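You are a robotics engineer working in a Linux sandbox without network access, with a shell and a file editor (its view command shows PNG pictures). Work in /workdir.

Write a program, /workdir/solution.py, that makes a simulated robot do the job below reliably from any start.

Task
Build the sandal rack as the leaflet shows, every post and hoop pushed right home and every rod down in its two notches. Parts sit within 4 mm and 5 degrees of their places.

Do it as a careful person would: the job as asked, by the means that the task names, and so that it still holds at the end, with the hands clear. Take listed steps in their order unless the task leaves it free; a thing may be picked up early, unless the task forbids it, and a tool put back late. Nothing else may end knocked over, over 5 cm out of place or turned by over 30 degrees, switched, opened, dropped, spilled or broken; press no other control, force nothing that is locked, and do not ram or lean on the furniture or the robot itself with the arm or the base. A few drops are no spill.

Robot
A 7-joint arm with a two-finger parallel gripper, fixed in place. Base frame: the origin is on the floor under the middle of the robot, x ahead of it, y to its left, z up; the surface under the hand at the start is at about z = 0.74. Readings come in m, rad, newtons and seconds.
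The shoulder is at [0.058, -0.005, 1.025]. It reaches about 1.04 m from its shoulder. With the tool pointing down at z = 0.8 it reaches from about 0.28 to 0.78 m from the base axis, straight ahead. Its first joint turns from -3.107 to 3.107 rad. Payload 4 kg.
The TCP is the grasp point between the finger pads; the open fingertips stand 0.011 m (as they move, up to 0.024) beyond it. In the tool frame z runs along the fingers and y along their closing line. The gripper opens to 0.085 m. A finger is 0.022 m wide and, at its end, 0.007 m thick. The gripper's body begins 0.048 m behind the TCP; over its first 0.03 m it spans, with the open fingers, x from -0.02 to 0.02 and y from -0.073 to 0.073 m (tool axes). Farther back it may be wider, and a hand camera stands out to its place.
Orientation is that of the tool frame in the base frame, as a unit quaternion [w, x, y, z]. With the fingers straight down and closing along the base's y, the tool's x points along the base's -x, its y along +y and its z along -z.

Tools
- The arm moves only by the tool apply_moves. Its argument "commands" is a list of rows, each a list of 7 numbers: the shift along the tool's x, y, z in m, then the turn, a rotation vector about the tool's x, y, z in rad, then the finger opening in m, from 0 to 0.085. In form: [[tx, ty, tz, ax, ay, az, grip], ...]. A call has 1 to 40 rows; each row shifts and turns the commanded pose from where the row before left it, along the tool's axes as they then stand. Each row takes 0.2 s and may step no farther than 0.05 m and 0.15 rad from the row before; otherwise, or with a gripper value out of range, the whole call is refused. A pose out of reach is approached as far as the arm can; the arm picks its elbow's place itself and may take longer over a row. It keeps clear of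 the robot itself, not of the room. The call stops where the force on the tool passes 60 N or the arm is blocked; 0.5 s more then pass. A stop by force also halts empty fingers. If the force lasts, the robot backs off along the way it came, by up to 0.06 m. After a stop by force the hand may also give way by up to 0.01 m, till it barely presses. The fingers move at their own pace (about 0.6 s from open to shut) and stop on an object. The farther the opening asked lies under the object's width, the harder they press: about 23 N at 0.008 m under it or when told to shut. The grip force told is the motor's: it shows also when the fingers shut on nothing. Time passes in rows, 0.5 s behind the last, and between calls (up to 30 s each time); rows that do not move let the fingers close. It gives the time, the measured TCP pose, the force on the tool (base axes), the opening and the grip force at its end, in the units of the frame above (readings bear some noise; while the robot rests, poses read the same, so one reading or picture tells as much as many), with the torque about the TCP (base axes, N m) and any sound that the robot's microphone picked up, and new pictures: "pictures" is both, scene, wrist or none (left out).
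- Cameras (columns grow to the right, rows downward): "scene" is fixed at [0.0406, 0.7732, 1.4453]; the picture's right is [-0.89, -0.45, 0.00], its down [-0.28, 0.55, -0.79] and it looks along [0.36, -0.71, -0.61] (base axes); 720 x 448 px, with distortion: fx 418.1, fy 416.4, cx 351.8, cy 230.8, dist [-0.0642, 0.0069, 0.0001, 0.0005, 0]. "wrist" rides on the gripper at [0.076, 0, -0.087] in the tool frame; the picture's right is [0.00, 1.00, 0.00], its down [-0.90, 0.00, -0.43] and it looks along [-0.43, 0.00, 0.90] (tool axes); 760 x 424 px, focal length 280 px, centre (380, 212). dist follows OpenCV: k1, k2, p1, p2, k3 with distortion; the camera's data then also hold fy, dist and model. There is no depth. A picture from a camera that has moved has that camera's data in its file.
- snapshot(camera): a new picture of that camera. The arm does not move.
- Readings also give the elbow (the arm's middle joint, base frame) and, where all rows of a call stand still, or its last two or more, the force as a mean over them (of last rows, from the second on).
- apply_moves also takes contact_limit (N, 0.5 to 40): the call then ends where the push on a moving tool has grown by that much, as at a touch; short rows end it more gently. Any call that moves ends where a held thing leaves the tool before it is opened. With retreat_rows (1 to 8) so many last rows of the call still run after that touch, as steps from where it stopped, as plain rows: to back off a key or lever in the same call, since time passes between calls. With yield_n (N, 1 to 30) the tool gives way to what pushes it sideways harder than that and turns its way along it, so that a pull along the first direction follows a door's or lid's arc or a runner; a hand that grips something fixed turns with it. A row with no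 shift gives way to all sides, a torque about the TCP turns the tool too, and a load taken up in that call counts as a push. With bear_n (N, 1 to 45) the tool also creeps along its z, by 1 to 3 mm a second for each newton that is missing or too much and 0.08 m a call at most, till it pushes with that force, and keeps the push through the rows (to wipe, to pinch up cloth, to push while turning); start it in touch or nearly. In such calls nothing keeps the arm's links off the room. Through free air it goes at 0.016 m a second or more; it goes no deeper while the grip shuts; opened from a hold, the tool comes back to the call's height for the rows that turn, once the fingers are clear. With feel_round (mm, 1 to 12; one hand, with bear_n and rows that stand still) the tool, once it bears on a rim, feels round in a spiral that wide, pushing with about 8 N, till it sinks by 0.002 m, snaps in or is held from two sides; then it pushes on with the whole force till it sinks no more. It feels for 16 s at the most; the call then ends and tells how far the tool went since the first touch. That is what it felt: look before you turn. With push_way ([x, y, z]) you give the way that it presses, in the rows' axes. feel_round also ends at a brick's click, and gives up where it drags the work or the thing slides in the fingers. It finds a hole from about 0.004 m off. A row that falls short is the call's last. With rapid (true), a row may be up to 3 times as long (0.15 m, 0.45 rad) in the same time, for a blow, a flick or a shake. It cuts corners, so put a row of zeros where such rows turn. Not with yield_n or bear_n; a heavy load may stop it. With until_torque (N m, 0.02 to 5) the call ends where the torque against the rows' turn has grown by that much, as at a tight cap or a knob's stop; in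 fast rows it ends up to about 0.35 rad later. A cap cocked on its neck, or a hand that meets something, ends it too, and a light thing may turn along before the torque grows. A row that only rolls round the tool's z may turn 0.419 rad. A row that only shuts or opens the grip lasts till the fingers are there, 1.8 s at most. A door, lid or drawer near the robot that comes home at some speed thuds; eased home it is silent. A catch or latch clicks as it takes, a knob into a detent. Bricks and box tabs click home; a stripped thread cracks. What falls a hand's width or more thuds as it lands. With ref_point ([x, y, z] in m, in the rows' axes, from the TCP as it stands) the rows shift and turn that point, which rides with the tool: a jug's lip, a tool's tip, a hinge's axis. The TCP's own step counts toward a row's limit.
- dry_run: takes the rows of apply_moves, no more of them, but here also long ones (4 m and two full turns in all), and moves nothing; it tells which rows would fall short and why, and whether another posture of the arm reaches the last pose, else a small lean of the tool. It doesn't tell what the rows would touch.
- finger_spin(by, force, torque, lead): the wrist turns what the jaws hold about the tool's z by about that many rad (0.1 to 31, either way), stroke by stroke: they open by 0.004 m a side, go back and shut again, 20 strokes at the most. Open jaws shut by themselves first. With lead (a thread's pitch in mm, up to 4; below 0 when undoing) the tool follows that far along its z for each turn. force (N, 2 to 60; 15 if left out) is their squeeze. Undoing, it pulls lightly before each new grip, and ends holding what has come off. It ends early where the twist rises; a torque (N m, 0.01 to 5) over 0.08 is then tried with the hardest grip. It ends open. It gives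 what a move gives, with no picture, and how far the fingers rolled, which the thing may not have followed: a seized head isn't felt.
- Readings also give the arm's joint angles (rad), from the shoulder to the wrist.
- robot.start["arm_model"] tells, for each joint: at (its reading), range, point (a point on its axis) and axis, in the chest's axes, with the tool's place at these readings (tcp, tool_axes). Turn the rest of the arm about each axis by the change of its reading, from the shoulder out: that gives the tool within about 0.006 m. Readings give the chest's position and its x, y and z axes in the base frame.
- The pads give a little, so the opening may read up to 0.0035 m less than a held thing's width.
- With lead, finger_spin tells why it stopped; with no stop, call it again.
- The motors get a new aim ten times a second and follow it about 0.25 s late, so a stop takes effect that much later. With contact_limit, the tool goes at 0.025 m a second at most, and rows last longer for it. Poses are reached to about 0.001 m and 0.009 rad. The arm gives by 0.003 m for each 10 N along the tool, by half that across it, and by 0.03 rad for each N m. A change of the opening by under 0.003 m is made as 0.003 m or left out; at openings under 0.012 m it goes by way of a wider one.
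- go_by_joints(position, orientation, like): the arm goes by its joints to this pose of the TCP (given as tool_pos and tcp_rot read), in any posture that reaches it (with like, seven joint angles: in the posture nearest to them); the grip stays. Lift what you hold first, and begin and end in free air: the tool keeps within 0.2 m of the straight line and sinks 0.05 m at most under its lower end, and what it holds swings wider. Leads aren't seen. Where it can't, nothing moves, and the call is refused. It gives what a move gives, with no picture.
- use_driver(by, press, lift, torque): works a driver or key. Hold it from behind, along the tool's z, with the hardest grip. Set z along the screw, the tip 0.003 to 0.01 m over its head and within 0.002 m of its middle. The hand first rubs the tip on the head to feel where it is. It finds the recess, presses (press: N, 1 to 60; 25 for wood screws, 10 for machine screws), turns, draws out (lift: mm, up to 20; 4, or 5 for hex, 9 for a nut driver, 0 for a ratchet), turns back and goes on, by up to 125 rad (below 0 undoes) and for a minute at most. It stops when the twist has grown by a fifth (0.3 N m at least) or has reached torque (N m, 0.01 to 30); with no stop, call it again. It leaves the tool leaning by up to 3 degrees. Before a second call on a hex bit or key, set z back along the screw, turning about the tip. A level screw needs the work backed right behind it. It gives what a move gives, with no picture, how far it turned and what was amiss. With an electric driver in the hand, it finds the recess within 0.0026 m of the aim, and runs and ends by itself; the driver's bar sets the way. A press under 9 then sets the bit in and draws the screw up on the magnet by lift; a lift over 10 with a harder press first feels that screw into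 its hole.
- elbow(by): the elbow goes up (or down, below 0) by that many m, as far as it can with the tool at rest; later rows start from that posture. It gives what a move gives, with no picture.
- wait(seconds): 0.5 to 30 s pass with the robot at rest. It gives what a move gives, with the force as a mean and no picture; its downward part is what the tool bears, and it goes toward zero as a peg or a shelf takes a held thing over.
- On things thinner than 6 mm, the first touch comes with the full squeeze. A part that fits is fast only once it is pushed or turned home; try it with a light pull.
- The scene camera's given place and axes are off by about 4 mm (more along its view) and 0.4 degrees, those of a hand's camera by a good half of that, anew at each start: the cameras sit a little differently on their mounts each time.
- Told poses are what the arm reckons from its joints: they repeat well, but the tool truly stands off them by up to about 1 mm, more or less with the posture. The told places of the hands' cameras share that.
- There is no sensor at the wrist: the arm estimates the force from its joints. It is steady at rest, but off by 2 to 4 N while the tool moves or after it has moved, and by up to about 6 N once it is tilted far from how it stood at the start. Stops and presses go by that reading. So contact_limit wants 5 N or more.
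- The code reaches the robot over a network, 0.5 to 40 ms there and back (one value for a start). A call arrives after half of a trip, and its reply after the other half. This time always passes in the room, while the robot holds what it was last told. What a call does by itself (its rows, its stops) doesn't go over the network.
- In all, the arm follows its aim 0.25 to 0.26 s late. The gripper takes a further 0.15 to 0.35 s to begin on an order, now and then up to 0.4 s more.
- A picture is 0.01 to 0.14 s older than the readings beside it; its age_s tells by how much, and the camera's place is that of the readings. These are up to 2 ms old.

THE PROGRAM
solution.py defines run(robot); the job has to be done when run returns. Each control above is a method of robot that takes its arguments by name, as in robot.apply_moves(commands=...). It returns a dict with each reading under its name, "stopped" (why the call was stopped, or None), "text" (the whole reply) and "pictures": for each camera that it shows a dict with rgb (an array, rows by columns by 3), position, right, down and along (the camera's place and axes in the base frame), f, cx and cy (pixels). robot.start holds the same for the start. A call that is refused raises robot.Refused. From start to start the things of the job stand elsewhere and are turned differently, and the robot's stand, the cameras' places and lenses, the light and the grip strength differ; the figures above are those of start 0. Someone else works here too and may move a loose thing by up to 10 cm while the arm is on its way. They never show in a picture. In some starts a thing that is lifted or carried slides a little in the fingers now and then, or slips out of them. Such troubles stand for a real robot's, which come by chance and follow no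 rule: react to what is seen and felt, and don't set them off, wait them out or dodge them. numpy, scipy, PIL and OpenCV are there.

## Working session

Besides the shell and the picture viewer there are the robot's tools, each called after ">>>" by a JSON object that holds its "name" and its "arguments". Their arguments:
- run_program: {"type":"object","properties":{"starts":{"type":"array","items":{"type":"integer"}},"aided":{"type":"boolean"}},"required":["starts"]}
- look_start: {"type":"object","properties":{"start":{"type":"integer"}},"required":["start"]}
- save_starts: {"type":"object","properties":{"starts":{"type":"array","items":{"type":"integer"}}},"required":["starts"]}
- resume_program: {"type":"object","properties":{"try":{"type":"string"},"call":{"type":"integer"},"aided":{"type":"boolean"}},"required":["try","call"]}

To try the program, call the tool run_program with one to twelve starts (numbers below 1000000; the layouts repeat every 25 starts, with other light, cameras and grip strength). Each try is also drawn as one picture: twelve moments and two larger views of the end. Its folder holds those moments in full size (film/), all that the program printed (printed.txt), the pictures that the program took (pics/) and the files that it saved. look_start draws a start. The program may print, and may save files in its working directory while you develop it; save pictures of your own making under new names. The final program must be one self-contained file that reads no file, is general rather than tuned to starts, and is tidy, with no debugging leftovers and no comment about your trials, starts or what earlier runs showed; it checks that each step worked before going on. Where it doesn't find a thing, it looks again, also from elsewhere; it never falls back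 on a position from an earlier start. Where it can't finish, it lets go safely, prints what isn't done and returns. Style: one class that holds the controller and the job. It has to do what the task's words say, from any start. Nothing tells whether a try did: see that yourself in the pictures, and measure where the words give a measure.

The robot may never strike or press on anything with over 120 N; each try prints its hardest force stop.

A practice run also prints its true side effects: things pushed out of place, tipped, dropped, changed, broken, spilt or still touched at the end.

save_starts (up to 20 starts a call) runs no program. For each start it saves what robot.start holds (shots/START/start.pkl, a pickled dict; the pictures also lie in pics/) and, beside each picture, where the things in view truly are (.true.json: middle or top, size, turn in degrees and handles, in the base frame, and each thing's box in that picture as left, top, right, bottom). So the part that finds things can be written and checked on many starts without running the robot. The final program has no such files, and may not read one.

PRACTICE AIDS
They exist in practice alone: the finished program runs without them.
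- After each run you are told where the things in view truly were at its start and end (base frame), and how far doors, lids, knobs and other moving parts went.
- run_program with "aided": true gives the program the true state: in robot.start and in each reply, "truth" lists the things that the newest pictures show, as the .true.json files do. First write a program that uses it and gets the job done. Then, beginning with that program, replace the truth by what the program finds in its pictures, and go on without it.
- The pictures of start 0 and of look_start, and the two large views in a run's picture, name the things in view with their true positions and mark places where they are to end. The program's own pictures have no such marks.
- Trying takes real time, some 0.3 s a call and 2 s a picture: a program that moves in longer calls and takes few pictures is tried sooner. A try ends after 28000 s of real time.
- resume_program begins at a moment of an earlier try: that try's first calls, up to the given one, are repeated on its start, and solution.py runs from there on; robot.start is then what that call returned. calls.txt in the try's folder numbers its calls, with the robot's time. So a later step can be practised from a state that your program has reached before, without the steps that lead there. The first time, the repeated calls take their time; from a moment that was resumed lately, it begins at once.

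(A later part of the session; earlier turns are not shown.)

```bash
cd /workdir; ls; ls src dev; wc -l src/*.py; cat dev/build.sh
```

```text
dev
pics
runs
shots
solution.py
src
start0
dev:
base.py
build.sh
cal0.npy
ed.py
hooks.py
lg.py
mont.py
off.py
pk.py
slides.py
survey_collect.py
sv.py
t1.py
t10.py
t11.py
t12.py
t13.py
t14.py
t15.py
t16.py
t17.py
t18.py
t19.py
t2.py
t20.py
t21.py
t22.py
t23.py
t3.py
t4.py
t5.py
t6.py
t7.py
t8.py
t9.py
top.py
tt.py
v1.py
x_pull.py

src:
a_head.py
b_move.py
c_see.py
d_find.py
e_plan.py
f_job.py
z_tail.py
  307 src/a_head.py
  112 src/b_move.py
  199 src/c_see.py
  209 src/d_find.py
   91 src/e_plan.py
  258 src/f_job.py
    8 src/z_tail.py
 1184 total
#!/bin/bash
# usage: build.sh [STOP_AT]  (dev build with hooks) | build.sh final
cd /workdir; cat src/*.py > solution.py
if [ "$1" != final ]; then cat dev/hooks.py >> solution.py; echo "STOP_AT = ${1:-99}; DROPS = ${2:-[]}" >> solution.py; fi
python3 -c "import ast;ast.parse(open('solution.py').read());exec(open('solution.py').read())"; wc -l solution.py
```

```bash
cd /workdir; cat src/a_head.py src/b_move.py
```

```text
"""Builds the sandal rack in the leaflet's order: 4 posts, 2 rails, 3 rods, the same again, 2 hoops.

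All parts are found with the wrist camera by matching their outlines. A part is measured where it
lies, again in the fingers before it is fitted, and once more after it has been let go.
Poses are 4 x 4 matrices in metres. A part's own x runs along its length.
"""
from itertools import product
from types import SimpleNamespace as Record

import cv2
import numpy as np
from numpy.linalg import inv, norm
from scipy.ndimage import gaussian_filter, map_coordinates
from scipy.optimize import least_squares
from scipy.spatial import KDTree
from scipy.spatial.distance import cdist
from scipy.spatial.transform import Rotation

MM, PI, BOTH = 0.001, np.pi, (-1, 1)
X, Y, Z = np.eye(3)


# -------------------------------------------------------------------- geometry

def pose(shift=(0, 0, 0), turn=(0, 0, 0)):
    T = np.eye(4)
    T[:3, :3] = cv2.Rodrigues(np.array(turn, float))[0]
    T[:3, 3] = shift
    return T


def rotvec(T):
    return Rotation.from_matrix(T[:3, :3]).as_rotvec()


def moved(T, points):
    return np.asarray(points) @ T[:3, :3].T + T[:3, 3]


def raised(T, height):
    return pose(height * Z) @ T


def unit(v):
    return v / np.maximum(norm(v, axis=-1, keepdims=True), 1e-12)


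def swing(a, b):
    """The shortest turn from one direction to another, as a rotation vector."""
    return unit(np.cross(a, b)) * np.arctan2(norm(np.cross(a, b)), np.dot(a, b))


def circle(centre, axis, radius, count=32):
    """Points of a circle, and the directions from its centre to them."""
    u = unit(np.cross(axis, Y))
    angle = np.linspace(0, 2 * PI, count, endpoint=False)[:, None]
    spokes = np.cos(angle) * u + np.sin(angle) * np.cross(axis, u)
    return centre + radius * spokes, spokes


def lathe(centre, axis, profile):
    """Points of a turned solid; the profile lists (way along the axis, radius)."""
    return np.vstack([circle(centre + way * axis, axis, r)[0] for way, r in profile])


def block(xs, ys, zs, bevel=0.0):
    points = np.array(list(product(xs, ys, zs)), float)
    inward = -np.sign(points - points.mean(0)) * bevel
    return np.vstack([points + inward * (1 - keep) for keep in np.eye(3)]) if bevel else points


def corners(boxes):
    return np.vstack([block(*box.T) for box in boxes])


def skin(box):
    """Points all over a box."""
    points = block(*(np.linspace(a, b, int((b - a) / 0.009) + 2) for a, b in box.T))
    return points[((points == box[0]) | (points == box[1])).any(1)]


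def distances(points, boxes):
    """How far each point lies outside the nearest box."""
    return norm(points[:, None] - np.clip(points[:, None], boxes[:, 0], boxes[:, 1]), axis=2).min(1)


DOWN, UPRIGHT = pose(turn=PI * X), pose(turn=-PI / 2 * Y)

# -------------------------------------------------------------------- the arm

SHOULDER, UPPER_ARM, FOREARM, HAND = np.array((0.06, 0, 1.025)), 0.4208, 0.3143, 0.3095
NEAREST, FARTHEST, OPEN = 0.245, 0.722, 0.085


def from_polar(radius, bearing, height, lean_x=0.0, lean_y=0.0, spin=0.0):
    """A tool pose as seen from the shoulder; with no spin the camera faces away from the robot."""
    arm = pose(SHOULDER * (1, 1, 0), bearing * Z) @ pose((radius, 0, height), (lean_x, lean_y, 0))
    return arm @ pose(turn=spin * Z) @ DOWN


def to_polar(T):
    x, y, _ = T[:3, 3] - SHOULDER
    local = pose(turn=-np.arctan2(y, x) * Z) @ T @ DOWN
    lean = swing(Z, local[:3, 2])
    return np.array((np.hypot(x, y), np.arctan2(y, x), T[2, 3], *lean[:2], rotvec(pose(turn=-lean) @ local)[2]))


def wrist_of(T):
    return T[:3, 3] - HAND * T[:3, 2] - SHOULDER


def within_reach(T):
    """The pose, shifted on the level toward the robot or away from it as far as the arm needs."""
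    wrist = wrist_of(T)
    level = wrist * (1, 1, 0)
    low, high = (np.sqrt(max(limit ** 2 - wrist[2] ** 2, 0.03)) for limit in (NEAREST, FARTHEST))
    return pose(unit(level) * np.clip(norm(level), low, high) - level) @ T


def posture(T):
    """With the elbow up: where it is, from the shoulder, and the three angles of the wrist."""
    wrist = wrist_of(T)
    reach, side = norm(wrist), unit(np.cross(Z, wrist))
    along = (UPPER_ARM ** 2 - FOREARM ** 2 + reach ** 2) / (2 * reach)
    elbow = (along * wrist + np.sqrt(max(UPPER_ARM ** 2 - along ** 2, 0)) * np.cross(wrist, side)) / reach
    forearm = unit(wrist - elbow)
    R = np.array((np.cross(forearm, side), -side, forearm)) @ T[:3, :3]
    return elbow, (np.arctan2(-R[1, 2], -R[0, 2]), np.arccos(min(R[2, 2], 1)), np.arctan2(-R[2, 1], R[2, 0]))


def tip_reach(gap):
    """How far the fingertips stand beyond the TCP; they swing forward as they close."""
    return np.sqrt(0.0575 ** 2 - (gap / 2 - 0.0057) ** 2) - 0.0333


def hand_boxes(gap):
    """Fingers and links, then palm, wrist and camera, as boxes in the tool frame."""
    tip, half = tip_reach(gap) / MM, gap / 2 / MM
    knuckle = half + 31
    steps = [(11, half, half + 8, 0, 10), (11, half, half + 12, 10, 22), (11, half, half + 18, 22, 38),
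             (15, half + 1, half + 26, 38, 45), (20, min(half, 30), knuckle + 1, 45, 60),
             (20, min(half, 18), max(knuckle, (knuckle + 68) / 2), 60, 75), (20, 6, max(knuckle, 67), 75, 105)]
    boxes = [((-w, min(i * a, i * b), tip - top), (w, max(i * a, i * b), tip - low))
             for w, a, b, low, top in steps for i in BOTH]
    boxes += [((-31, -38, -85), (31, 38, -63)), ((-44, -44, -310), (44, 44, -85)),
              ((44, -24, -125), (104, 24, -72)), ((44, -48, -190), (85, 48, -145))]
    return np.array(boxes) * MM


# -------------------------------------------------------------------- the kit, in mm and degrees

# Colour weights that tell an edge's inner side from its outer one. Chrome may differ in any way.
TEAL, DARK, LIGHT = (-0.8, 0.56, 0.24), (-0.58, -0.58, -0.58), (0, 1, 0)
SHEEN, CHROME = (-0.3, 0, 0.95), (0, 0, 0)
SOCKETS = [np.array((160 * i, 85 * j, 0)) for i, j in product(BOTH, BOTH)]
STAND_HOLES = [np.array((x, 27 * j, 0)) for x, j in product((-75, -25, 25, 75), BOTH)]
NOTCHES = (-50, 0, 50)


def shape(solids, rims=(), creases=(), spacing=0.015, enough=0.42, **traits):
    """A kind of thing: convex solids (points, colour), and the sharp edges on its faces.

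    A rim is (centre, face normal, radius, colour); a crease is (one end, other end, outward).
    The thing counts as seen where at least the share "enough" of its edge points is found.
    """
    marks = []
    for centre, face, radius, colour in rims:
        marks += [(p * MM, out, face, colour) for p, out in zip(*circle(centre, face, radius, 40))]
    for one, other, out in creases:
        marks += [(p * MM, out, Z, DARK) for p in np.linspace(one, other, 8)]
    solids = [(points * MM, colour) for points, colour in solids]
    boxes = np.array([(points.min(0), points.max(0)) for points, _ in solids])
    return Record(solids=solids, marks=np.array(marks, float).reshape(-1, 4, 3), spacing=spacing, boxes=boxes,
                  skin=np.vstack([skin(box) for box in boxes]), enough=enough, **traits)


def spine(*joints):
    """Points along a chain of straight lines in the x-z plane, about a centimetre apart."""
    joints = np.insert(joints, 1, 0, axis=1)
    return np.vstack([np.linspace(a, b, int(norm(b - a) / 10) + 1) for a, b in zip(joints, joints[1:])]) * MM


def lying(height, *rolls):
    return [pose(height * MM * Z, np.radians(roll) * X) for roll in rolls]


def grasps(width, places, bites, pitches, rolls, frame=pose(), slack=20, rough=False):
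    """Grasps across a frame's x axis. The tables give a cost for each place along that axis, for how
    far the fingertips go past it, and for the hand's pitch along it and its roll round it.
    A rough grasp is only good for laying a part down elsewhere."""
    found = []
    for choice in product(places.items(), bites.items(), pitches.items(), rolls.items()):
        (along, bite, pitch, roll), costs = zip(*choice)
        pitch = np.radians(pitch)
        tips = pose(MM * (along * X + np.sign(np.cos(pitch)) * (11 * abs(np.sin(pitch)) - bite) * Z), pitch * Y)
        tool = frame @ pose(turn=np.radians(roll) * X) @ tips @ DOWN @ pose(-tip_reach(width * MM) * Z)
        found.append(Record(tool=tool, frame=frame @ pose(along * MM * X), cost=sum(costs), rough=rough,
                            width=width * MM, opening=(width + slack) * MM))
    return found


def handling(count, rolls, feet, tops, *families):
    """How a part is handled: its symmetries, where it is seated and pressed, and its grasps."""
    twins = [pose(turn=flip * Z) @ pose(turn=2 * PI * k / rolls * X) for flip in (0, PI) for k in range(rolls)]
    return dict(count=count, twins=twins, feet=np.array(feet) * MM, tops=np.array(tops) * MM, grasps=sum(families, []))


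def either_way(costs):
    return {i * value: cost for value, cost in costs.items() for i in BOTH}


def make_kit():
    tray = np.vstack([lathe((182 * i, 107 * j, 0), Z, ((1, 8), (13, 8))) for i, j in product(BOTH, BOTH)])
    post = ((-60, 6.2), (-52, 8), (52, 8), (60, 6.2))
    rail = [block((i * a, i * b), (-13, 13), (low, 22), 0.8)
            for i in BOTH for a, b, low in ((6.5, 43.5, -4), (56.5, 74, -4), (72, 98, -22))]
    bend = [circle((60 + 25 * np.sin(a), 0, 25 * np.cos(a) - 25), (np.cos(a), 0, -np.sin(a)), 7.8)[0]
            for a in np.linspace(0, PI / 2, 6)] + [lathe(85 * X, Z, ((-62, 7.8), (-70, 6.2)))]
    rings = [ring * (-1, 1, 1) for ring in bend[::-1]] + bend
    legs = [pose(85 * MM * X) @ UPRIGHT @ pose(turn=i * PI / 2 * X) for i in BOTH]
    foot = pose((0.085, 0, -0.022), PI / 2 * Z) @ DOWN
    pad = np.vstack([block((-w - 0.2, w - 0.2), (42.5, 49.5), (-26, z)) for w, z in ((11, 7.5), (8, 10.5))])
    straight, shallow = {0: 0}, {6: 0, 4.5: 1}
    pitches = either_way({0: 0, 12: 0.2, 24: 0.4, 36: 0.6, 48: 0.8})
    return {
        "base": shape(
            [(tray, DARK)] + [(lathe(c, Z, ((5, 13), (31, 13))), TEAL) for c in SOCKETS],
            [(c + 31 * Z, Z, r, colour) for c in SOCKETS for r, colour in ((13.1, LIGHT), (8, DARK))],
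            spacing=0.04, rests=lying(0, 0), play=(0.004, 0.004, 0, 0, 0, 0.015)),
        "post": shape(
            [(lathe(0, X, post), CHROME)], [(60 * i * X, i * X, 6.2, CHROME) for i in BOTH],
            enough=0.55, rests=[raised(UPRIGHT, 0.066)] + lying(10, 0), play=(0.003, 0.003, 0.003, 0, 0.02, 0.02),
            core=spine((-55, 0), (55, 0)),
            **handling(8, 16, [-60 * X], [60 * X],
                       grasps(16, {22: 0}, {11: 0}, {90: 0, 78: 1, 102: 1}, straight),
                       grasps(16, {26: 2}, {17: 0}, dict.fromkeys((54, 66, 114, 126), 0), straight),
                       grasps(16, {40: 6}, shallow, dict.fromkeys((30, 45, 55, 125, 135, 150), 0), straight),
                       grasps(16, either_way({0: 3, 30: 4}), shallow, pitches, straight, rough=True))),
        "rail": shape(
            [(points, TEAL) for points in rail + [block((-74, 74), (-13, 13), (-4, 12), 0.8)]],
            [((85 * i, 0, 22 * j), j * Z, 8.1, DARK) for i, j in product(BOTH, BOTH)],
            [((n + 6.5 * i, -10, 22), (n + 6.5 * i, 10, 22), i * X) for n in NOTCHES for i in BOTH],
            rests=lying(22, 0, 180) + lying(13, 90, -90), play=(0.003, 0.003, 0.002, 0.005, 0.005, 0.02),
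            core=spine((-88, -16), (-88, 9), (88, 9), (88, -16)),
            **handling(4, 1, [(85 * i, 0, -22) for i in BOTH], [(68 * i, 0, 22) for i in BOTH],
                       grasps(26, either_way({0: 0, 25: 2, 40: 4}), {5: 0, -3: 1, -10: 3}, pitches, straight),
                       grasps(26, either_way({25: 2, 60: 4}), {10: 0, 5: 1}, {**pitches, 60: 2, -60: 2},
                              either_way({0: 0, 15: 0.5, 30: 1, 40: 2, 90: 0}), pose(0.009 * Z), 28, rough=True),
                       grasps(26, {0: 6}, {13: 0}, pitches, straight, foot, rough=True),
                       grasps(37, {0: 12}, {8: 0}, pitches, straight, pose((0.025, 0, 0.022), PI / 2 * Z), 5.5))),
        "rod": shape(
            [(lathe(0, X, ((-176.5, 6), (176.5, 6))), SHEEN)]
            + [(lathe(0, i * X, ((176.5, 9), (183.5, 9), (184.5, 8))), DARK) for i in BOTH],
            spacing=0.03, rests=lying(15, 0), play=(0.004, 0.003, 0.003, 0, 0.02, 0.02),
            core=spine((-172, 0), (172, 0)),
            **handling(6, 30, [160 * i * X for i in BOTH], [160 * i * X for i in BOTH],
                       grasps(12, either_way({0: 0, 20: 3}), {13: 0, 10: 0.5, 6.5: 1}, pitches, straight))),
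        "hoop": shape(
            [(np.vstack(pair), TEAL) for pair in zip(rings, rings[1:])],
            enough=0.55, rests=lying(76, 0) + lying(9, 90, -90), play=(0.003, 0.003, 0.003, 0.03, 0.01, 0.02),
            core=spine((-85, -65), (-85, -17), (-68, 0), (68, 0), (85, -17), (85, -65)),
            **handling(2, 1, [(85 * i, 0, -70) for i in BOTH], [(55 * i, 0, 8) for i in BOTH],
                       grasps(16, straight, {20: 0, 6: 3}, pitches, either_way({0: 0, 10: 0.5, 20: 1, 45: 3})),
                       grasps(16, {0: 3}, shallow, pitches, either_way({70: 0, 90: 0, 110: 0, 150: 0}), rough=True),
                       *(grasps(16, {-38: 6}, shallow, dict.fromkeys((35, 45, 55), 0), straight, leg) for leg in legs))),
        "open pads": shape([(pad * (1, i, 1), CHROME) for i in BOTH]),
        "eight posts": shape(
            [(lathe(c + 66 * Z, Z, ((-36, 8),) + post[2:]), CHROME) for c in STAND_HOLES],
            [(c + 126 * Z, Z, 6.2, CHROME) for c in STAND_HOLES],
            rests=lying(0, 0), play=(0.002, 0.002, 0.001, 0, 0, 0.03)),
        "post stand": shape([(block((-100, 100), (-52, 52), (0, 30)), CHROME)]),
        "hoop stand": shape([(block((-110, 110), (-25, 25), (-76, -52)), CHROME)]),
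    }


def make_steps():
    """The leaflet: for each step the kind of part, how deep it sinks in, and its places on the base."""
    steps = []
    for tier in (0, 124):
        steps += [("post", 20 if tier else 26, [pose(MM * (c + (65 + tier) * Z)) @ UPRIGHT for c in SOCKETS]),
                  ("rail", 20, [pose(MM * (160 * i * X + (127 + tier) * Z), PI / 2 * Z) for i in BOTH]),
                  ("rod", 11, [pose(MM * (n * Y + (144 + tier) * Z)) for n in NOTCHES])]
    return steps + [("hoop", 20, [pose(MM * (160 * i * X + 323 * Z), PI / 2 * Z) for i in BOTH])]


KIT, STEPS = make_kit(), make_steps()
CELL, CHART_CORNER, CHART_SIZE = 0.002, (0.1, -0.95), (430, 900)
# The post stand is screwed to the bench. From it: the way to the wall, and the bare top (x, y, any turn).
STAND_TO_WALL, BARE_TOP = -0.28, ((-0.03, -0.12, -PI), (0.25, 0.52, PI))
PECKS_ROUND = [0 * X, 0 * X] + [p for k in (1, 2) for p in circle(0, Z, 0.0014 * k, 6 * k)[0]]
PECKS_ALONG = [k * 0.003 * X for k in (0, 0, 1, -1, 2, -2, 3, -3)]
SURVEY = ((0.42, 1.0), (0.45, 0.5), (0.66, 0.4), (0.47, 0), (0.45, -0.5), (0.68, -0.45), (0.72, -0.8), (0.52, -1.05))


class RackBuilder:
    """Drives the arm and builds the rack. A step that fails raises RuntimeError with the reason."""

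    def __init__(self, robot):
        self.robot = robot
        self.random = np.random.default_rng(0)
        self.mount, self.camera_seats = np.eye(4), []
        self.table, self.jaws, self.rounds = 0.74, OPEN, -1
        self.things, self.last_seen = [], {}
        self.base, self.stand, self.held, self.grasp = None, None, None, None
        self.slots = [Record(step=step, kind=kind, depth=depth * MM, place=place, part=None, sure=True, tries=0)
                      for step, (kind, depth, places) in enumerate(STEPS, 2) for place in places]
        self.read(robot.start)

    # ---------------------------------------------------------------- moving

    def read(self, reply):
        self.tool = pose(reply["tool_pos"], Rotation.from_quat(np.roll(reply["tcp_rot"], -1)).as_rotvec())
        self.gap, self.stopped = reply["finger_gap"], reply["stopped"]
        self.elbow, self.twist = reply["elbow"] - SHOULDER, reply["joint angles"][2]
        picture = (reply.get("pictures") or {}).get("wrist")
        if picture:
            axes = np.transpose([picture[name] for name in ("right", "down", "along")])
            told = pose(picture["position"], rotvec(axes))
            self.camera_seats.append(inv(self.tool) @ told)
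            self.tool = told @ inv(np.mean(self.camera_seats, 0))
            image = cv2.GaussianBlur(picture["rgb"].astype(np.float32), (0, 0), 0.7)
            self.view = Record(told=told, tool=self.tool, image=image, level=float(np.median(image)), f=picture["f"],
                               centre=np.array((picture["cx"], picture["cy"])) - 0.5, gap=self.gap,
                               size=np.array(image.shape[1::-1]), held=self.held)

    def send(self, poses, look=False, **options):
        """Runs the tool through the poses, and notices if the part in the fingers is gone."""
        steps = [inv(a) @ b for a, b in zip([self.tool] + poses, poses + poses[-1:])]
        rows = [[*step[:3, 3].tolist(), *rotvec(step).tolist(), float(self.jaws)] for step in steps]
        for k in range(0, len(rows), 40):
            self.read(self.robot.apply_moves(commands=rows[k:k + 40], pictures="wrist" if look else "none", **options))
            if self.stopped:
                break
        if self.held and self.gap < self.grasp.width / 2:
            part, self.held = self.held, None
            self.last_seen[part.kind] = self.tool[:3, 3]
            raise RuntimeError(f"a {part.kind} slipped out of the fingers")

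    def line(self, target, step=0.03):
        shift, turn = (target - self.tool)[:3, 3], rotvec(inv(self.tool) @ target)
        count = int(max(norm(shift) / step, norm(turn) / 0.1)) + 1
        return [pose(shift * k / count) @ self.tool @ pose(turn=turn * k / count) for k in range(1, count + 1)]

    def move(self, poses, look=False):
        """A move through free air."""
        self.send(poses, look)
        if norm((self.tool - poses[-1])[:3, 3]) > 0.02:
            raise RuntimeError(f"the arm fell short ({self.stopped})")

    def probe(self, target, force, step=0.002, look=False):
        """A slow move that ends at a touch; tells whether it got there. The force is noisy, so it tries twice."""
        for _ in range(2):
            self.send(self.line(target, step), look, contact_limit=force)
            if not self.stopped:
                break
        return norm((self.tool - target)[:3, 3]) < (0.003 if self.stopped else 0.012)

    def set_jaws(self, gap, look=False):
        self.jaws = gap
        self.send([self.tool], look)

    def settle(self, target, points):
        """Corrects the arm's small errors until these points of the tool frame are where they should be."""
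        self.probe(target, 6, 0.003)
        for _ in range(4):
            errors = moved(target, points) - moved(self.tool, points)
            if self.stopped or abs(errors[:, :2]).max() < 0.0006:
                break
            middle = moved(self.tool, points).mean(0)
            change = pose(middle + 0.8 * errors.mean(0), 0.6 * rotvec(target @ inv(self.tool))) @ pose(-middle)
            self.move([change @ self.tool])

    def clear_height(self, poses):
        """How high the TCP must be for the hand and its load, turned like these poses, to pass over everything."""
        points = corners(hand_boxes(self.gap))
        if self.held:
            points = np.vstack([points, moved(self.held.grip, KIT[self.held.kind].skin)])
        return self.skyline() + 0.04 - min((points @ T[2, :3]).min() for T in poses)

    def travel(self, target):
        """Goes up, round above everything at the smaller of the two radii, and gently down; gives a picture."""
        start, end = to_polar(self.tool), to_polar(target)
        height = max(self.clear_height([from_polar(*q) for q in np.linspace(start, end, 5)]), min(start[2], end[2]))
        stops = np.array((start, start, start, end, end))
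        stops[1:, 2], stops[2:4, 0] = height, min(start[0], end[0])
        stops[[1, 4], 2] = np.maximum(height, (start[2], end[2]))
        poses = [within_reach(from_polar(*q)) for a, b in zip(stops, stops[1:]) for q in np.linspace(a, b, 120)]
        path = [self.tool]
        for T in poses:
            step = inv(path[-1]) @ T
            if norm(step[:3, 3]) > 0.03 or norm(rotvec(step)) > 0.09:
                path.append(T)
        arrived = height < end[2] + 0.003
        self.move(path[1:] + poses[-1:], look=arrived)
        sag = posture(self.tool)[0][2] - self.elbow[2]
        if sag > 0.015:
            self.read(self.robot.elbow(by=float(sag)))
        if (sag > 0.015 or not arrived) and not self.probe(within_reach(target), 10, 0.02, look=True):
            raise RuntimeError("something is in the hand's way")
        return self.view

    def rise(self):
        height = self.clear_height([self.tool]) + 0.04 - self.tool[2, 3]
        if height > 0:
            self.send(self.line(within_reach(raised(self.tool, height)), 0.015))

    def unfold(self):
        """Brings the arm into the elbow-up posture in which its joints can turn far either way.

        With the upper arm upright, the shoulder can untwist without swinging the hand.
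        """
        self.rise()
        bearing = float(to_polar(self.tool)[1])
        T = from_polar(0.35, bearing, max(self.table + 0.38, self.clear_height([self.tool]) + 0.1))
        if self.base:
            self.send(self.line(T))
        orientation = np.roll(Rotation.from_matrix(T[:3, :3]).as_quat(), 1)
        self.read(self.robot.go_by_joints(position=T[:3, 3].tolist(), orientation=orientation.tolist(),
                                          like=[bearing, 0.1, 0, 1.5, 0, 1.5, 0]))
```

```bash
cd /workdir; cat src/c_see.py src/d_find.py
```

```text
    # ---------------------------------------------------------------- measuring in pictures

    def camera(self, view):
        return view.told @ self.mount

    @staticmethod
    def pixels(view, points):
        """Where points of the camera's own frame lie in its picture."""
        return points[..., :2] / np.maximum(points[..., 2:], 1e-4) * view.f + view.centre

    @staticmethod
    def behind(boxes, eye, points):
        """Which points have one of the boxes between them and the eye."""
        ray = (points - eye)[:, None]
        ray = np.where(abs(ray) < 1e-9, 1e-9, ray)
        a, b = (boxes[:, 0] - eye) / ray, (boxes[:, 1] - eye) / ray
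        enter, leave = np.minimum(a, b).max(2), np.maximum(a, b).min(2)
        return ((enter < leave) & (enter < 1) & (enter > 0)).any(1)

    def silhouette(self, form, eye):
        """Edge points of a shape as seen from the eye: place, outward normal and colour of each."""
        edges, cones = [], []
        for (points, colour), (low, high) in zip(form.solids, form.boxes):
            nearest = np.clip(eye, low, high) - eye + 1e-9
            axis = unit(nearest)
            side = unit(np.cross(axis, (0.31, 0.57, 0.76)))
            rays = points - eye
            flat = rays @ np.c_[side, np.cross(axis, side)] / np.maximum(rays @ axis, 1e-4)[:, None]
            loop = cv2.convexHull((flat * 1000).astype(np.float32), returnPoints=False)[:, 0]
            corner = rays[np.r_[loop, loop[0]]]
            normals = unit(np.cross(corner[:-1], corner[1:]))
            normals *= -np.sign(normals @ rays.mean(0))[:, None]
            run = np.r_[0, np.cumsum(norm(np.diff(corner, axis=0), axis=1))]
            at = np.arange(0.0005, run[-1], min(form.spacing * max(norm(nearest), 0.08), run[-1] / 40))
            k = np.searchsorted(run, at) - 1
            places = eye + corner[k] + unit(corner[k + 1] - corner[k]) * (at - run[k])[:, None]
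            if colour == SHEEN and norm(nearest) > 0.24:  # from afar, only a shaft's bright core shows
                places = places - 0.0015 * normals[k]
            elif colour == SHEEN:
                colour = CHROME
            edges.append(np.stack([places, normals[k], np.tile(colour, (len(k), 1))], 1))
            cones.append(normals)
        owner = np.repeat(np.arange(len(edges)), [len(e) for e in edges])
        edges = np.vstack(edges)
        outside = edges[:, 0] + 0.001 * edges[:, 1]
        keep = np.ones(len(edges), bool)
        for k, (_, colour) in enumerate(form.solids):
            covered = (((outside - eye) @ cones[k].T).max(1) < 0) & (owner != k)
            alike = (edges[:, 2] == colour).all(1)
            if not alike.all():
                covered &= alike | self.behind(form.boxes[k:k + 1], eye, outside)
            keep &= ~covered
        place, out, face, colour = form.marks.transpose(1, 0, 2)
        normals = unit(np.cross(np.cross(face, out), place - eye))
        normals *= np.sign((normals * out).sum(1))[:, None]
        facing = (unit(eye - place) * face).sum(1) > 0.25
        return np.vstack([edges[keep], np.stack([place, normals, colour], 1)[facing]])

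    def edge_profiles(self, part, T, view, width):
        """For each visible edge point of a part at pose T: how strong an edge lies how far off it."""
        camera = self.camera(view)
        to_camera = inv(camera) @ T
        rough = self.pixels(view, moved(to_camera, KIT[part.kind].skin[::3]))
        if not ((rough > 0) & (rough < view.size)).all(1).any():
            return None
        edges = self.silhouette(KIT[part.kind], inv(to_camera)[:3, 3])
        spots = self.pixels(view, moved(to_camera, edges[:, 0]))
        edges = edges[((spots > 3) & (spots < view.size - 4)).all(1)]
        world = moved(T, edges[:, 0] + 0.001 * edges[:, 1])
        hidden = np.zeros(len(edges), bool)
        covers = [(view.tool, hand_boxes(view.gap)[:-3])]
        covers += [(other.pose, KIT[other.kind].boxes) for other in self.things
                   if other is not part and other is not view.held]
        if view.held and view.held is not part:
            covers.append((view.tool @ view.held.grip, KIT[view.held.kind].boxes))
        for where, boxes in covers:
            back = inv(where)
            hidden |= self.behind(boxes, moved(back, camera[:3, 3]), moved(back, world))
        place, normal, colour = edges[~hidden].transpose(1, 0, 2)
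        if not len(place):
            return None
        seen, across = moved(to_camera, place), (normal @ to_camera[:3, :3].T)[:, :2]
        spots, way = self.pixels(view, seen), unit(across)
        grid = spots[:, None] + np.arange(-2 * width - 1, 2 * width + 2)[:, None] / 2 * way[:, None]
        left, right = (cv2.remap(view.image, (grid + way[:, None, ::-1] * (i, -i) * 0.7).astype(np.float32), None,
                                 cv2.INTER_CUBIC, borderMode=cv2.BORDER_REPLICATE) for i in BOTH)
        tones = (left + right) / 2
        fall, slant = tones[:, :-2] - tones[:, 2:], (left - right)[:, 1:-1]
        tinted = (fall @ colour[:, :, None] - abs(slant @ colour[:, :, None]))[..., 0]
        strength = np.where(colour.any(1)[:, None], tinted, norm(fall, axis=2) - norm(slant, axis=2))
        strength = np.maximum(strength, 0) / (cv2.blur(tones[:, 1:-1].mean(2), (25, 1)) + 0.25 * view.level)
        gain = normal * (view.f / seen[:, 2] / norm(across, axis=1))[:, None]
        return Record(place=place, gain=gain, strength=strength.astype(np.float32), spots=spots, way=way,
                      hidden=hidden.sum())

    @staticmethod
    def nearest_edges(strength):
        """Offset in pixels of the best edge near the middle of each profile, and its weight."""
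        middle = strength.shape[1] // 2
        inner, rows = strength[:, 1:-1], np.arange(len(strength))
        peaks = inner * ((inner >= strength[:, :-2]) & (inner > strength[:, 2:]))
        k = (peaks * np.exp(-((np.arange(1, 2 * middle) - middle) / 4.0) ** 2)).argmax(1)
        a, b, c = (strength[rows, k + i] for i in range(3))
        offset = (k + 1 - middle + np.clip(0.5 * (a - c) / np.minimum(a - 2 * b + c, -1e-9), -1, 1)) / 2
        return offset, np.clip((peaks[rows, k] - 0.015) / 0.06, 0, 1)

    def fit(self, part, views, play=None, start=None, riders=()):
        """Moves a part's model onto its edges in the views.

        play is how far it may be off along and about its own axes. For the held part, the pose and the
        play are in the tool frame. riders are slots whose parts move with it and lend it their edges.
        Gives the pose, the number and the share of edge points found, and as evidence the hits less the misses.
        """
        held = part is self.held
        first = start if start is not None else part.grip if held else part.pose
        frame = np.eye(4) if held else first
        members = [(part, np.eye(4))] + [(slot.part, slot.place) for slot in riders]
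        play, x, T = np.array(play or KIT[part.kind].play), np.zeros(6), first
        for width in (30, 10, 3, 3, 3):
            slope, strength, hidden = [], [], 0
            for (member, place), view in product(members, views):
                edges = self.edge_profiles(member, view.tool @ T if held else T @ place, view, width)
                if edges:
                    local = inv(frame) @ T @ place
                    gain = edges.gain @ local[:3, :3].T
                    slope.append(np.c_[gain, np.cross(moved(local, edges.place), gain)] * play)
                    strength.append(edges.strength)
                    hidden += edges.hidden
            if sum(map(len, slope)) < 20:
                return Record(pose=first, hits=0, share=0.0, evidence=0)
            slope, strength = np.vstack(slope), np.vstack(strength)
            if width > 3:
                x = x + self.search(slope, strength, x, width / 30)
            else:
                offset, weight = self.nearest_edges(strength)
                change = np.zeros(6)
                for _ in range(4):
                    w = weight / (1 + ((offset - slope @ change) / 0.6) ** 2) ** 2
                    change = np.linalg.solve(slope.T * w @ slope + np.eye(6), slope.T * w @ offset - x)
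                x = x + change
                hits = np.sum((weight > 0.15) & (abs(offset - slope @ change) < 1.3))
            T = frame @ pose((x * play)[:3], (x * play)[3:]) @ inv(frame) @ first
        return Record(pose=T, hits=hits, share=hits / (len(slope) + 0.15 * hidden), evidence=2 * hits - len(slope))

    def search(self, slope, strength, x, scale):
        """Annealed random search for the change of pose that puts most edge points on edges."""
        pick = self.random.permutation(len(slope))[:500]
        slope, merit = slope[pick].astype(np.float32), strength[pick] ** 2
        merit = merit / (merit + 0.06 ** 2)
        merit[:, [0, -1]] = 0
        length, rows = merit.shape[1], np.arange(len(merit))
        typical = np.percentile(norm(slope, axis=1), 80)
        best = np.zeros((1, 6))
        for size in scale * 0.5 ** np.arange(5):
            soft = cv2.GaussianBlur(merit, (0, 1), float(np.clip(0.4 * size * typical, 1, 6)))
            tries = best[self.random.integers(len(best), size=900)] + self.random.normal(size=(900, 6)) * size
            tries = np.vstack([best, tries])
            index = np.clip(2 * tries.astype(np.float32) @ slope.T + length / 2, 0, length - 1).astype(np.int32)
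            score = soft[rows, index].mean(1) - 0.002 * ((tries + x) ** 2).sum(1)
            best = tries[np.argsort(-score)[:12]]
        return best[0]

    def sighting(self, thing, view, lowest):
        """The edge points of a thing, from a height up, that a view shows clearly, and where it shows them."""
        match = self.fit(thing, [view], (0.003, 0.003, 0.003, 0.005, 0.005, 0.01))
        edges = self.edge_profiles(thing, match.pose, view, 3)
        if not edges or match.share < 0.5:
            return np.zeros((0, 3)), np.zeros((0, 2)), np.zeros((0, 2))
        offset, weight = self.nearest_edges(edges.strength)
        clear = (weight > 0.5) & (abs(offset) < 1) & (edges.place[:, 2] > lowest)
        return edges.place[clear], (edges.spots + offset[:, None] * edges.way)[clear], edges.way[clear]

    def solve_mount(self, views):
        """Finds how the camera really sits on the hand, from the pads and from the sockets seen from all round.

        The arm is a little off in each posture, so each view gets a small shift of its own.
        """
        sockets = [self.sighting(self.base, view, 0.03) for view in views]
        pads = [self.sighting(Record(kind="open pads", pose=view.tool), view, -1) for view in views]
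        if sum(len(place) > 50 for place, _, _ in sockets) < 4:
            return False
        spread = np.r_[[0.004] * 6, 1, 1, 0.01, 0.002, 0.002, 1, [0.0006] * 3 * len(views)]

        def misfit(x):
            mount, T, errors = pose(x[:3], x[3:6]), self.base.pose @ pose(x[6:9], x[9:12]), []
            for view, shift, *sightings in zip(views, x[12:].reshape(-1, 3), sockets, pads):
                for where, (place, spots, way) in zip((pose(shift) @ T, view.tool), sightings):
                    errors.append(((self.pixels(view, moved(inv(view.told @ mount) @ where, place)) - spots) * way).sum(1))
            errors = np.concatenate(errors)
            return np.r_[errors / (1 + errors ** 2) ** 0.25, 2 * x / spread]

        result = least_squares(misfit, 0 * spread, x_scale="jac")
        if np.percentile(abs(result.fun), 85) > 0.8:
            return False
        x = result.x
        self.mount, self.base.pose = pose(x[:3], x[3:6]), self.base.pose @ pose(x[6:9], (0, 0, x[11]))
        self.table = self.base.pose[2, 3]
        return True

    # ---------------------------------------------------------------- finding things

    def cue(self, view, colour, without=()):
        """How teal, dark or shiny each pixel is; and its weight, which is nil on the hand and on the given parts."""
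        red, green, blue = view.image.transpose(2, 0, 1)
        if colour == TEAL:
            value = ((green - red) / (green + red + 0.1 * view.level) - 0.04) / 0.1
        elif colour == DARK:
            value = np.minimum(0.2 - (red - blue) / (red + blue + 1), 1 - red / np.percentile(red, 75)) / 0.1
        else:
            value = cv2.morphologyEx(np.log(blue + 0.1 * view.level), cv2.MORPH_TOPHAT, np.ones((25, 25))) / 0.5
        weight = np.outer(*(np.hanning(n) ** 0.5 for n in view.size[::-1])).astype(np.float32)
        for where, boxes in [(view.tool, hand_boxes(view.gap)[:-3])] + [(p.pose, KIT[p.kind].boxes) for p in without]:
            for spots in self.pixels(view, moved(inv(self.camera(view)) @ where, corners(boxes))).reshape(-1, 8, 2):
                cv2.fillConvexPoly(weight, cv2.convexHull(np.clip(spots, -5000, 5000).astype(np.int32)), 0)
        return np.dstack([np.clip(value, 0, 1) * weight, weight])

    def chart(self, views, cues, height):
        """The views' cues laid onto a level plane, as a map from above."""
        total = 0
        for view, cue in zip(views, cues):
            back = inv(self.camera(view))
            lens = np.array([(view.f, 0, view.centre[0]), (0, view.f, view.centre[1]), (0, 0, 1)])
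            warp = lens @ np.c_[back[:3, :2] * CELL, moved(back, (*CHART_CORNER, height))]
            total = total + cv2.warpPerspective(cue, warp, CHART_SIZE, flags=cv2.INTER_LINEAR | cv2.WARP_INVERSE_MAP)
        return total[..., 0] / (total[..., 1] + 0.1)

    def guesses(self, kind, views):
        """Poses at which the map from above resembles the top of a part, the likeliest first."""
        colour = KIT[kind].solids[0][1]
        cues, found = [self.cue(view, colour) for view in views], []
        for rest in KIT[kind].rests:
            solids = [moved(rest, points) for points, own in KIT[kind].solids if own == colour]
            top = max(points[:, 2].max() for points in solids)
            tops = [points[points[:, 2] > top - 0.009, :2] / CELL for points in solids]
            chart = self.chart(views, cues, self.table + top - 0.002)
            radius = int(norm(np.vstack(tops), axis=1).max()) + 8
            best, heading = np.zeros_like(chart), np.zeros_like(chart)
            for yaw in np.arange(0, PI, 3 / (radius - 8)):
                inside = np.zeros((2 * radius + 1,) * 2, np.float32)
                for outline in filter(len, tops):
                    turned = (outline @ pose(turn=(0, 0, yaw))[:2, :2].T + radius) * 16
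                    cv2.fillConvexPoly(inside, cv2.convexHull(turned.round().astype(np.int32)), 1, shift=4)
                around = cv2.dilate(inside, np.ones((11, 11))) - cv2.dilate(inside, np.ones((3, 3)))
                score = cv2.filter2D(chart, -1, inside / inside.sum() - around / around.sum())
                heading[score > best] = yaw
                best = np.maximum(best, score)
            for row, column in np.argwhere((best > 0.2) & (best == cv2.dilate(best, np.ones((11, 11))))):
                place = (*(CHART_CORNER + CELL * np.array((column, row))), self.table)
                found.append((best[row, column], pose(place, (0, 0, heading[row, column])) @ rest))
        return [T for _, T in sorted(found, key=lambda item: -item[0])]

    def rummage(self, kind, views, place):
        """Poses in any position round a place that suit a part, for one that has fallen onto other things."""
        form, cell = KIT[kind], 2 * CELL
        cues = [self.cue(view, form.solids[0][1], self.parts()) for view in views]
        low = np.maximum((place[:2] - 0.33 - CHART_CORNER) / CELL, 0).astype(int)
        origin, (column, row) = np.r_[CHART_CORNER + CELL * low, self.table], low
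        layers = [self.chart(views, cues, height)[row:row + 330:2, column:column + 330:2].T
                  for height in np.arange(self.table, self.skyline() + 0.06, cell)]
        volume = np.pad(np.dstack(layers)[1:-1, 1:-1, 1:-1] ** 2, 1)

        def scores(field, turns, middles):
            cells = (turns.as_matrix() @ form.core.T + (middles - origin)[:, :, None]) / cell
            return map_coordinates(field, cells.transpose(1, 0, 2), order=1, cval=-0.2).mean(1)

        odds, count, best = volume.ravel().astype(float) ** 2 + 1e-12, 150000, np.arange(300)
        anchors = np.unravel_index(self.random.choice(odds.size, count, p=odds / odds.sum()), volume.shape)
        angles = self.random.uniform(-1, 1, (count, 3)) ** (1, 3, 1) * (PI, PI / 2, PI)
        turns = Rotation.from_euler("xyz", angles)
        middles = origin + cell * np.transpose(anchors) - turns.apply(self.random.choice(form.core, count))
        for size in (0.008, 0.005, 0.003, 0.0015):
            field = gaussian_filter(volume, 0.7 * size / cell)
            if len(middles) > len(best):
                pick = np.argsort(-scores(field, turns, middles))[best]
                turns, middles = turns[pick], middles[pick]
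            for _ in range(8):
                steps, pick = self.random.normal(size=(len(best), 40, 6)) * size, best.repeat(40)
                steps = (steps * np.linspace(0, 1.5, 40)[:, None]).reshape(-1, 6)
                turns = turns[pick] * Rotation.from_rotvec(steps[:, 3:] * (30, 8, 8))
                middles = middles[pick] + turns.apply(steps[:, :3] * (2, 1, 1))
                pick = 40 * best + scores(field, turns, middles).reshape(-1, 40).argmax(1)
                turns, middles = turns[pick], middles[pick]
        found = []
        for k in np.argsort(-scores(field, turns, middles)):
            T = pose(middles[k], turns[k].as_rotvec())
            if all(cdist(moved(T, form.core), moved(other, form.core)).min(1).max() > 0.008 for other in found):
                found.append(T)
        play = (0.004, 0.003, 0.003, 0.1 * bool(form.play[3]), 0.04, 0.04)
        return [self.fit(Record(kind=kind, pose=T), views, play).pose for T in found[:12]]

    def find(self, kind, views, count, poses):
        """Adds up to so many things of a kind, where its outline fits well and nothing known lies."""
        def vacant(T):
            return all(distances(moved(inv(p.pose), [T[:3, 3]]), KIT[p.kind].boxes)[0] > 0.007 for p in self.parts())

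        matches, found = [], []
        for T in list(filter(vacant, poses))[:200 if kind == "post" else 40 + 3 * count]:
            match = self.fit(Record(kind=kind, pose=T), views)
            if match.share > 0.3:
                matches.append(self.fit(Record(kind=kind, pose=match.pose), views))
        for match in sorted(matches, key=lambda m: -m.share):
            if len(found) < count and match.share > KIT[kind].enough and match.hits > 80 and vacant(match.pose):
                found.append(Record(kind=kind, pose=match.pose, views=views, failures=0))
                self.things.append(found[-1])
        return found

    def forget(self, thing):
        self.things = [other for other in self.things if other is not thing]

    def parts(self):
        return [thing for thing in self.things if hasattr(KIT[thing.kind], "grasps")]

    def loose(self, kind):
        return [t for t in self.things if t.kind == kind and all(slot.part is not t for slot in self.slots)]

    def missing(self, kind):
        return KIT[kind].count - sum(thing.kind == kind for thing in self.things + [self.held] if thing)

    def look_round(self):
        """Pictures of the whole table, each time from slightly other places."""
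        self.rounds += 1
        shift = np.sin(2.4 * self.rounds)
        height = max(self.table + 0.31, self.skyline() + 0.08) + (0.11 if self.held else 0)
        self.jaws = 0 if self.held else OPEN
        stations = SURVEY if to_polar(self.tool)[1] > 0 else SURVEY[::-1]
        return [self.travel(from_polar(radius - 0.03 * abs(shift), bearing + 0.15 * shift, height, 0, -0.44))
                for radius, bearing in stations]

    def look_at(self, place, height):
        """Pictures of a place from four sides."""
        radius, bearing = to_polar(pose(place) @ DOWN)[:2]
        return [self.travel(from_polar(max(radius, 0.33), bearing, height + lift, spin=spin))
                for spin, lift in ((2.2, 0.03), (0.75, 0), (-0.75, 0), (-2.2, 0.03))]

    def find_base(self):
        """Finds the base, and on it how the camera sits; gives the pictures of the table."""
        views = self.look_round()
        for guess in self.guesses("base", views)[:2]:
            self.base = Record(kind="base", pose=guess)
            self.base.pose, self.things = self.fit(self.base, views).pose, [self.base]
            near = self.look_at(self.base.pose[:3, 3], self.table + 0.19)
            if self.solve_mount(near + views) and self.solve_mount(near + views):
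                return views
        self.base, self.things = None, []
        raise RuntimeError("the base was not found")

    def take_stock(self):
        """Looks over the table, keeps what still lies where it lay, and searches for the rest."""
        if self.base:
            views = self.look_round()
            self.measure_rack(views, search=True)
        else:
            views = self.find_base()
        if self.stand is None:
            for pattern in self.find("eight posts", views, 1, self.guesses("eight posts", views)[:18]):
                pattern.kind, self.stand = "post stand", pattern.pose[:2, 3]
                self.find("post", views, 8, [pattern.pose @ pose(MM * c) @ KIT["post"].rests[0] for c in STAND_HOLES])
        if self.stand is None:
            raise RuntimeError("the posts were not found")
        for kind in ("hoop", "rail", "rod", "post"):
            self.count_parts(kind, views)

    def count_parts(self, kind, views):
        """Accounts for all parts of a kind. If one too many lies about, it has come out of the rack."""
        doubtful = []
        for part in self.loose(kind):
            match = self.fit(part, views)
            part.pose, part.views = match.pose, views
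            if match.share < 0.6:
                doubtful.append(part.pose)
                self.last_seen[kind] = part.pose[:3, 3]
                self.forget(part)
        filled = [slot for slot in self.slots if slot.part]
        exposed = [slot for slot in filled if slot.kind == kind and (kind == "rod" or slot.step == filled[-1].step)]
        checks = sorted(((self.fit(slot.part, views).evidence, slot) for slot in exposed), key=lambda item: -item[0])
        unseen = [slot for evidence, slot in checks if evidence < -40]
        count = self.missing(kind) + len(unseen)
        if not count:
            return
        if self.missing(kind) and kind in self.last_seen and not self.held:
            views = views + self.look_at(self.last_seen[kind], self.skyline() + 0.1)
            doubtful += self.rummage(kind, views, self.last_seen[kind])
        for part in self.find(kind, views, count, doubtful + self.guesses(kind, views)):
            if kind == "hoop" and part.pose[2, 2] > 0.9:
                self.things.append(Record(kind="hoop stand", pose=part.pose))
        while self.missing(kind) < 0:
            slot = unseen.pop()
            self.forget(slot.part)
            slot.part = None

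    def measure_rack(self, views, search=False):
        """Measures the base together with the rails on it. It slides easily, so this is done often."""
        rails = [slot for slot in self.slots if slot.part and slot.kind == "rail"]
        matches = [self.fit(self.base, views, riders=rails)]
        if matches[0].share < 0.5 and search:
            for guess, flip in product(self.guesses("base", views)[:3], (0, PI)):
                start = guess @ pose(turn=flip * Z)
                if start[:3, 0] @ self.base.pose[:3, 0] > 0:
                    rough = self.fit(self.base, views, (0.01, 0.01, 0, 0, 0, 0.05), start, rails)
                    matches.append(self.fit(self.base, views, start=rough.pose, riders=rails))
        match = max(matches, key=lambda m: m.share)
        if match.share < 0.35:
            raise RuntimeError("the base is not where it was")
        self.base.pose = match.pose
        for slot in self.slots:
            if slot.part:
                slot.part.pose = match.pose @ slot.place
```

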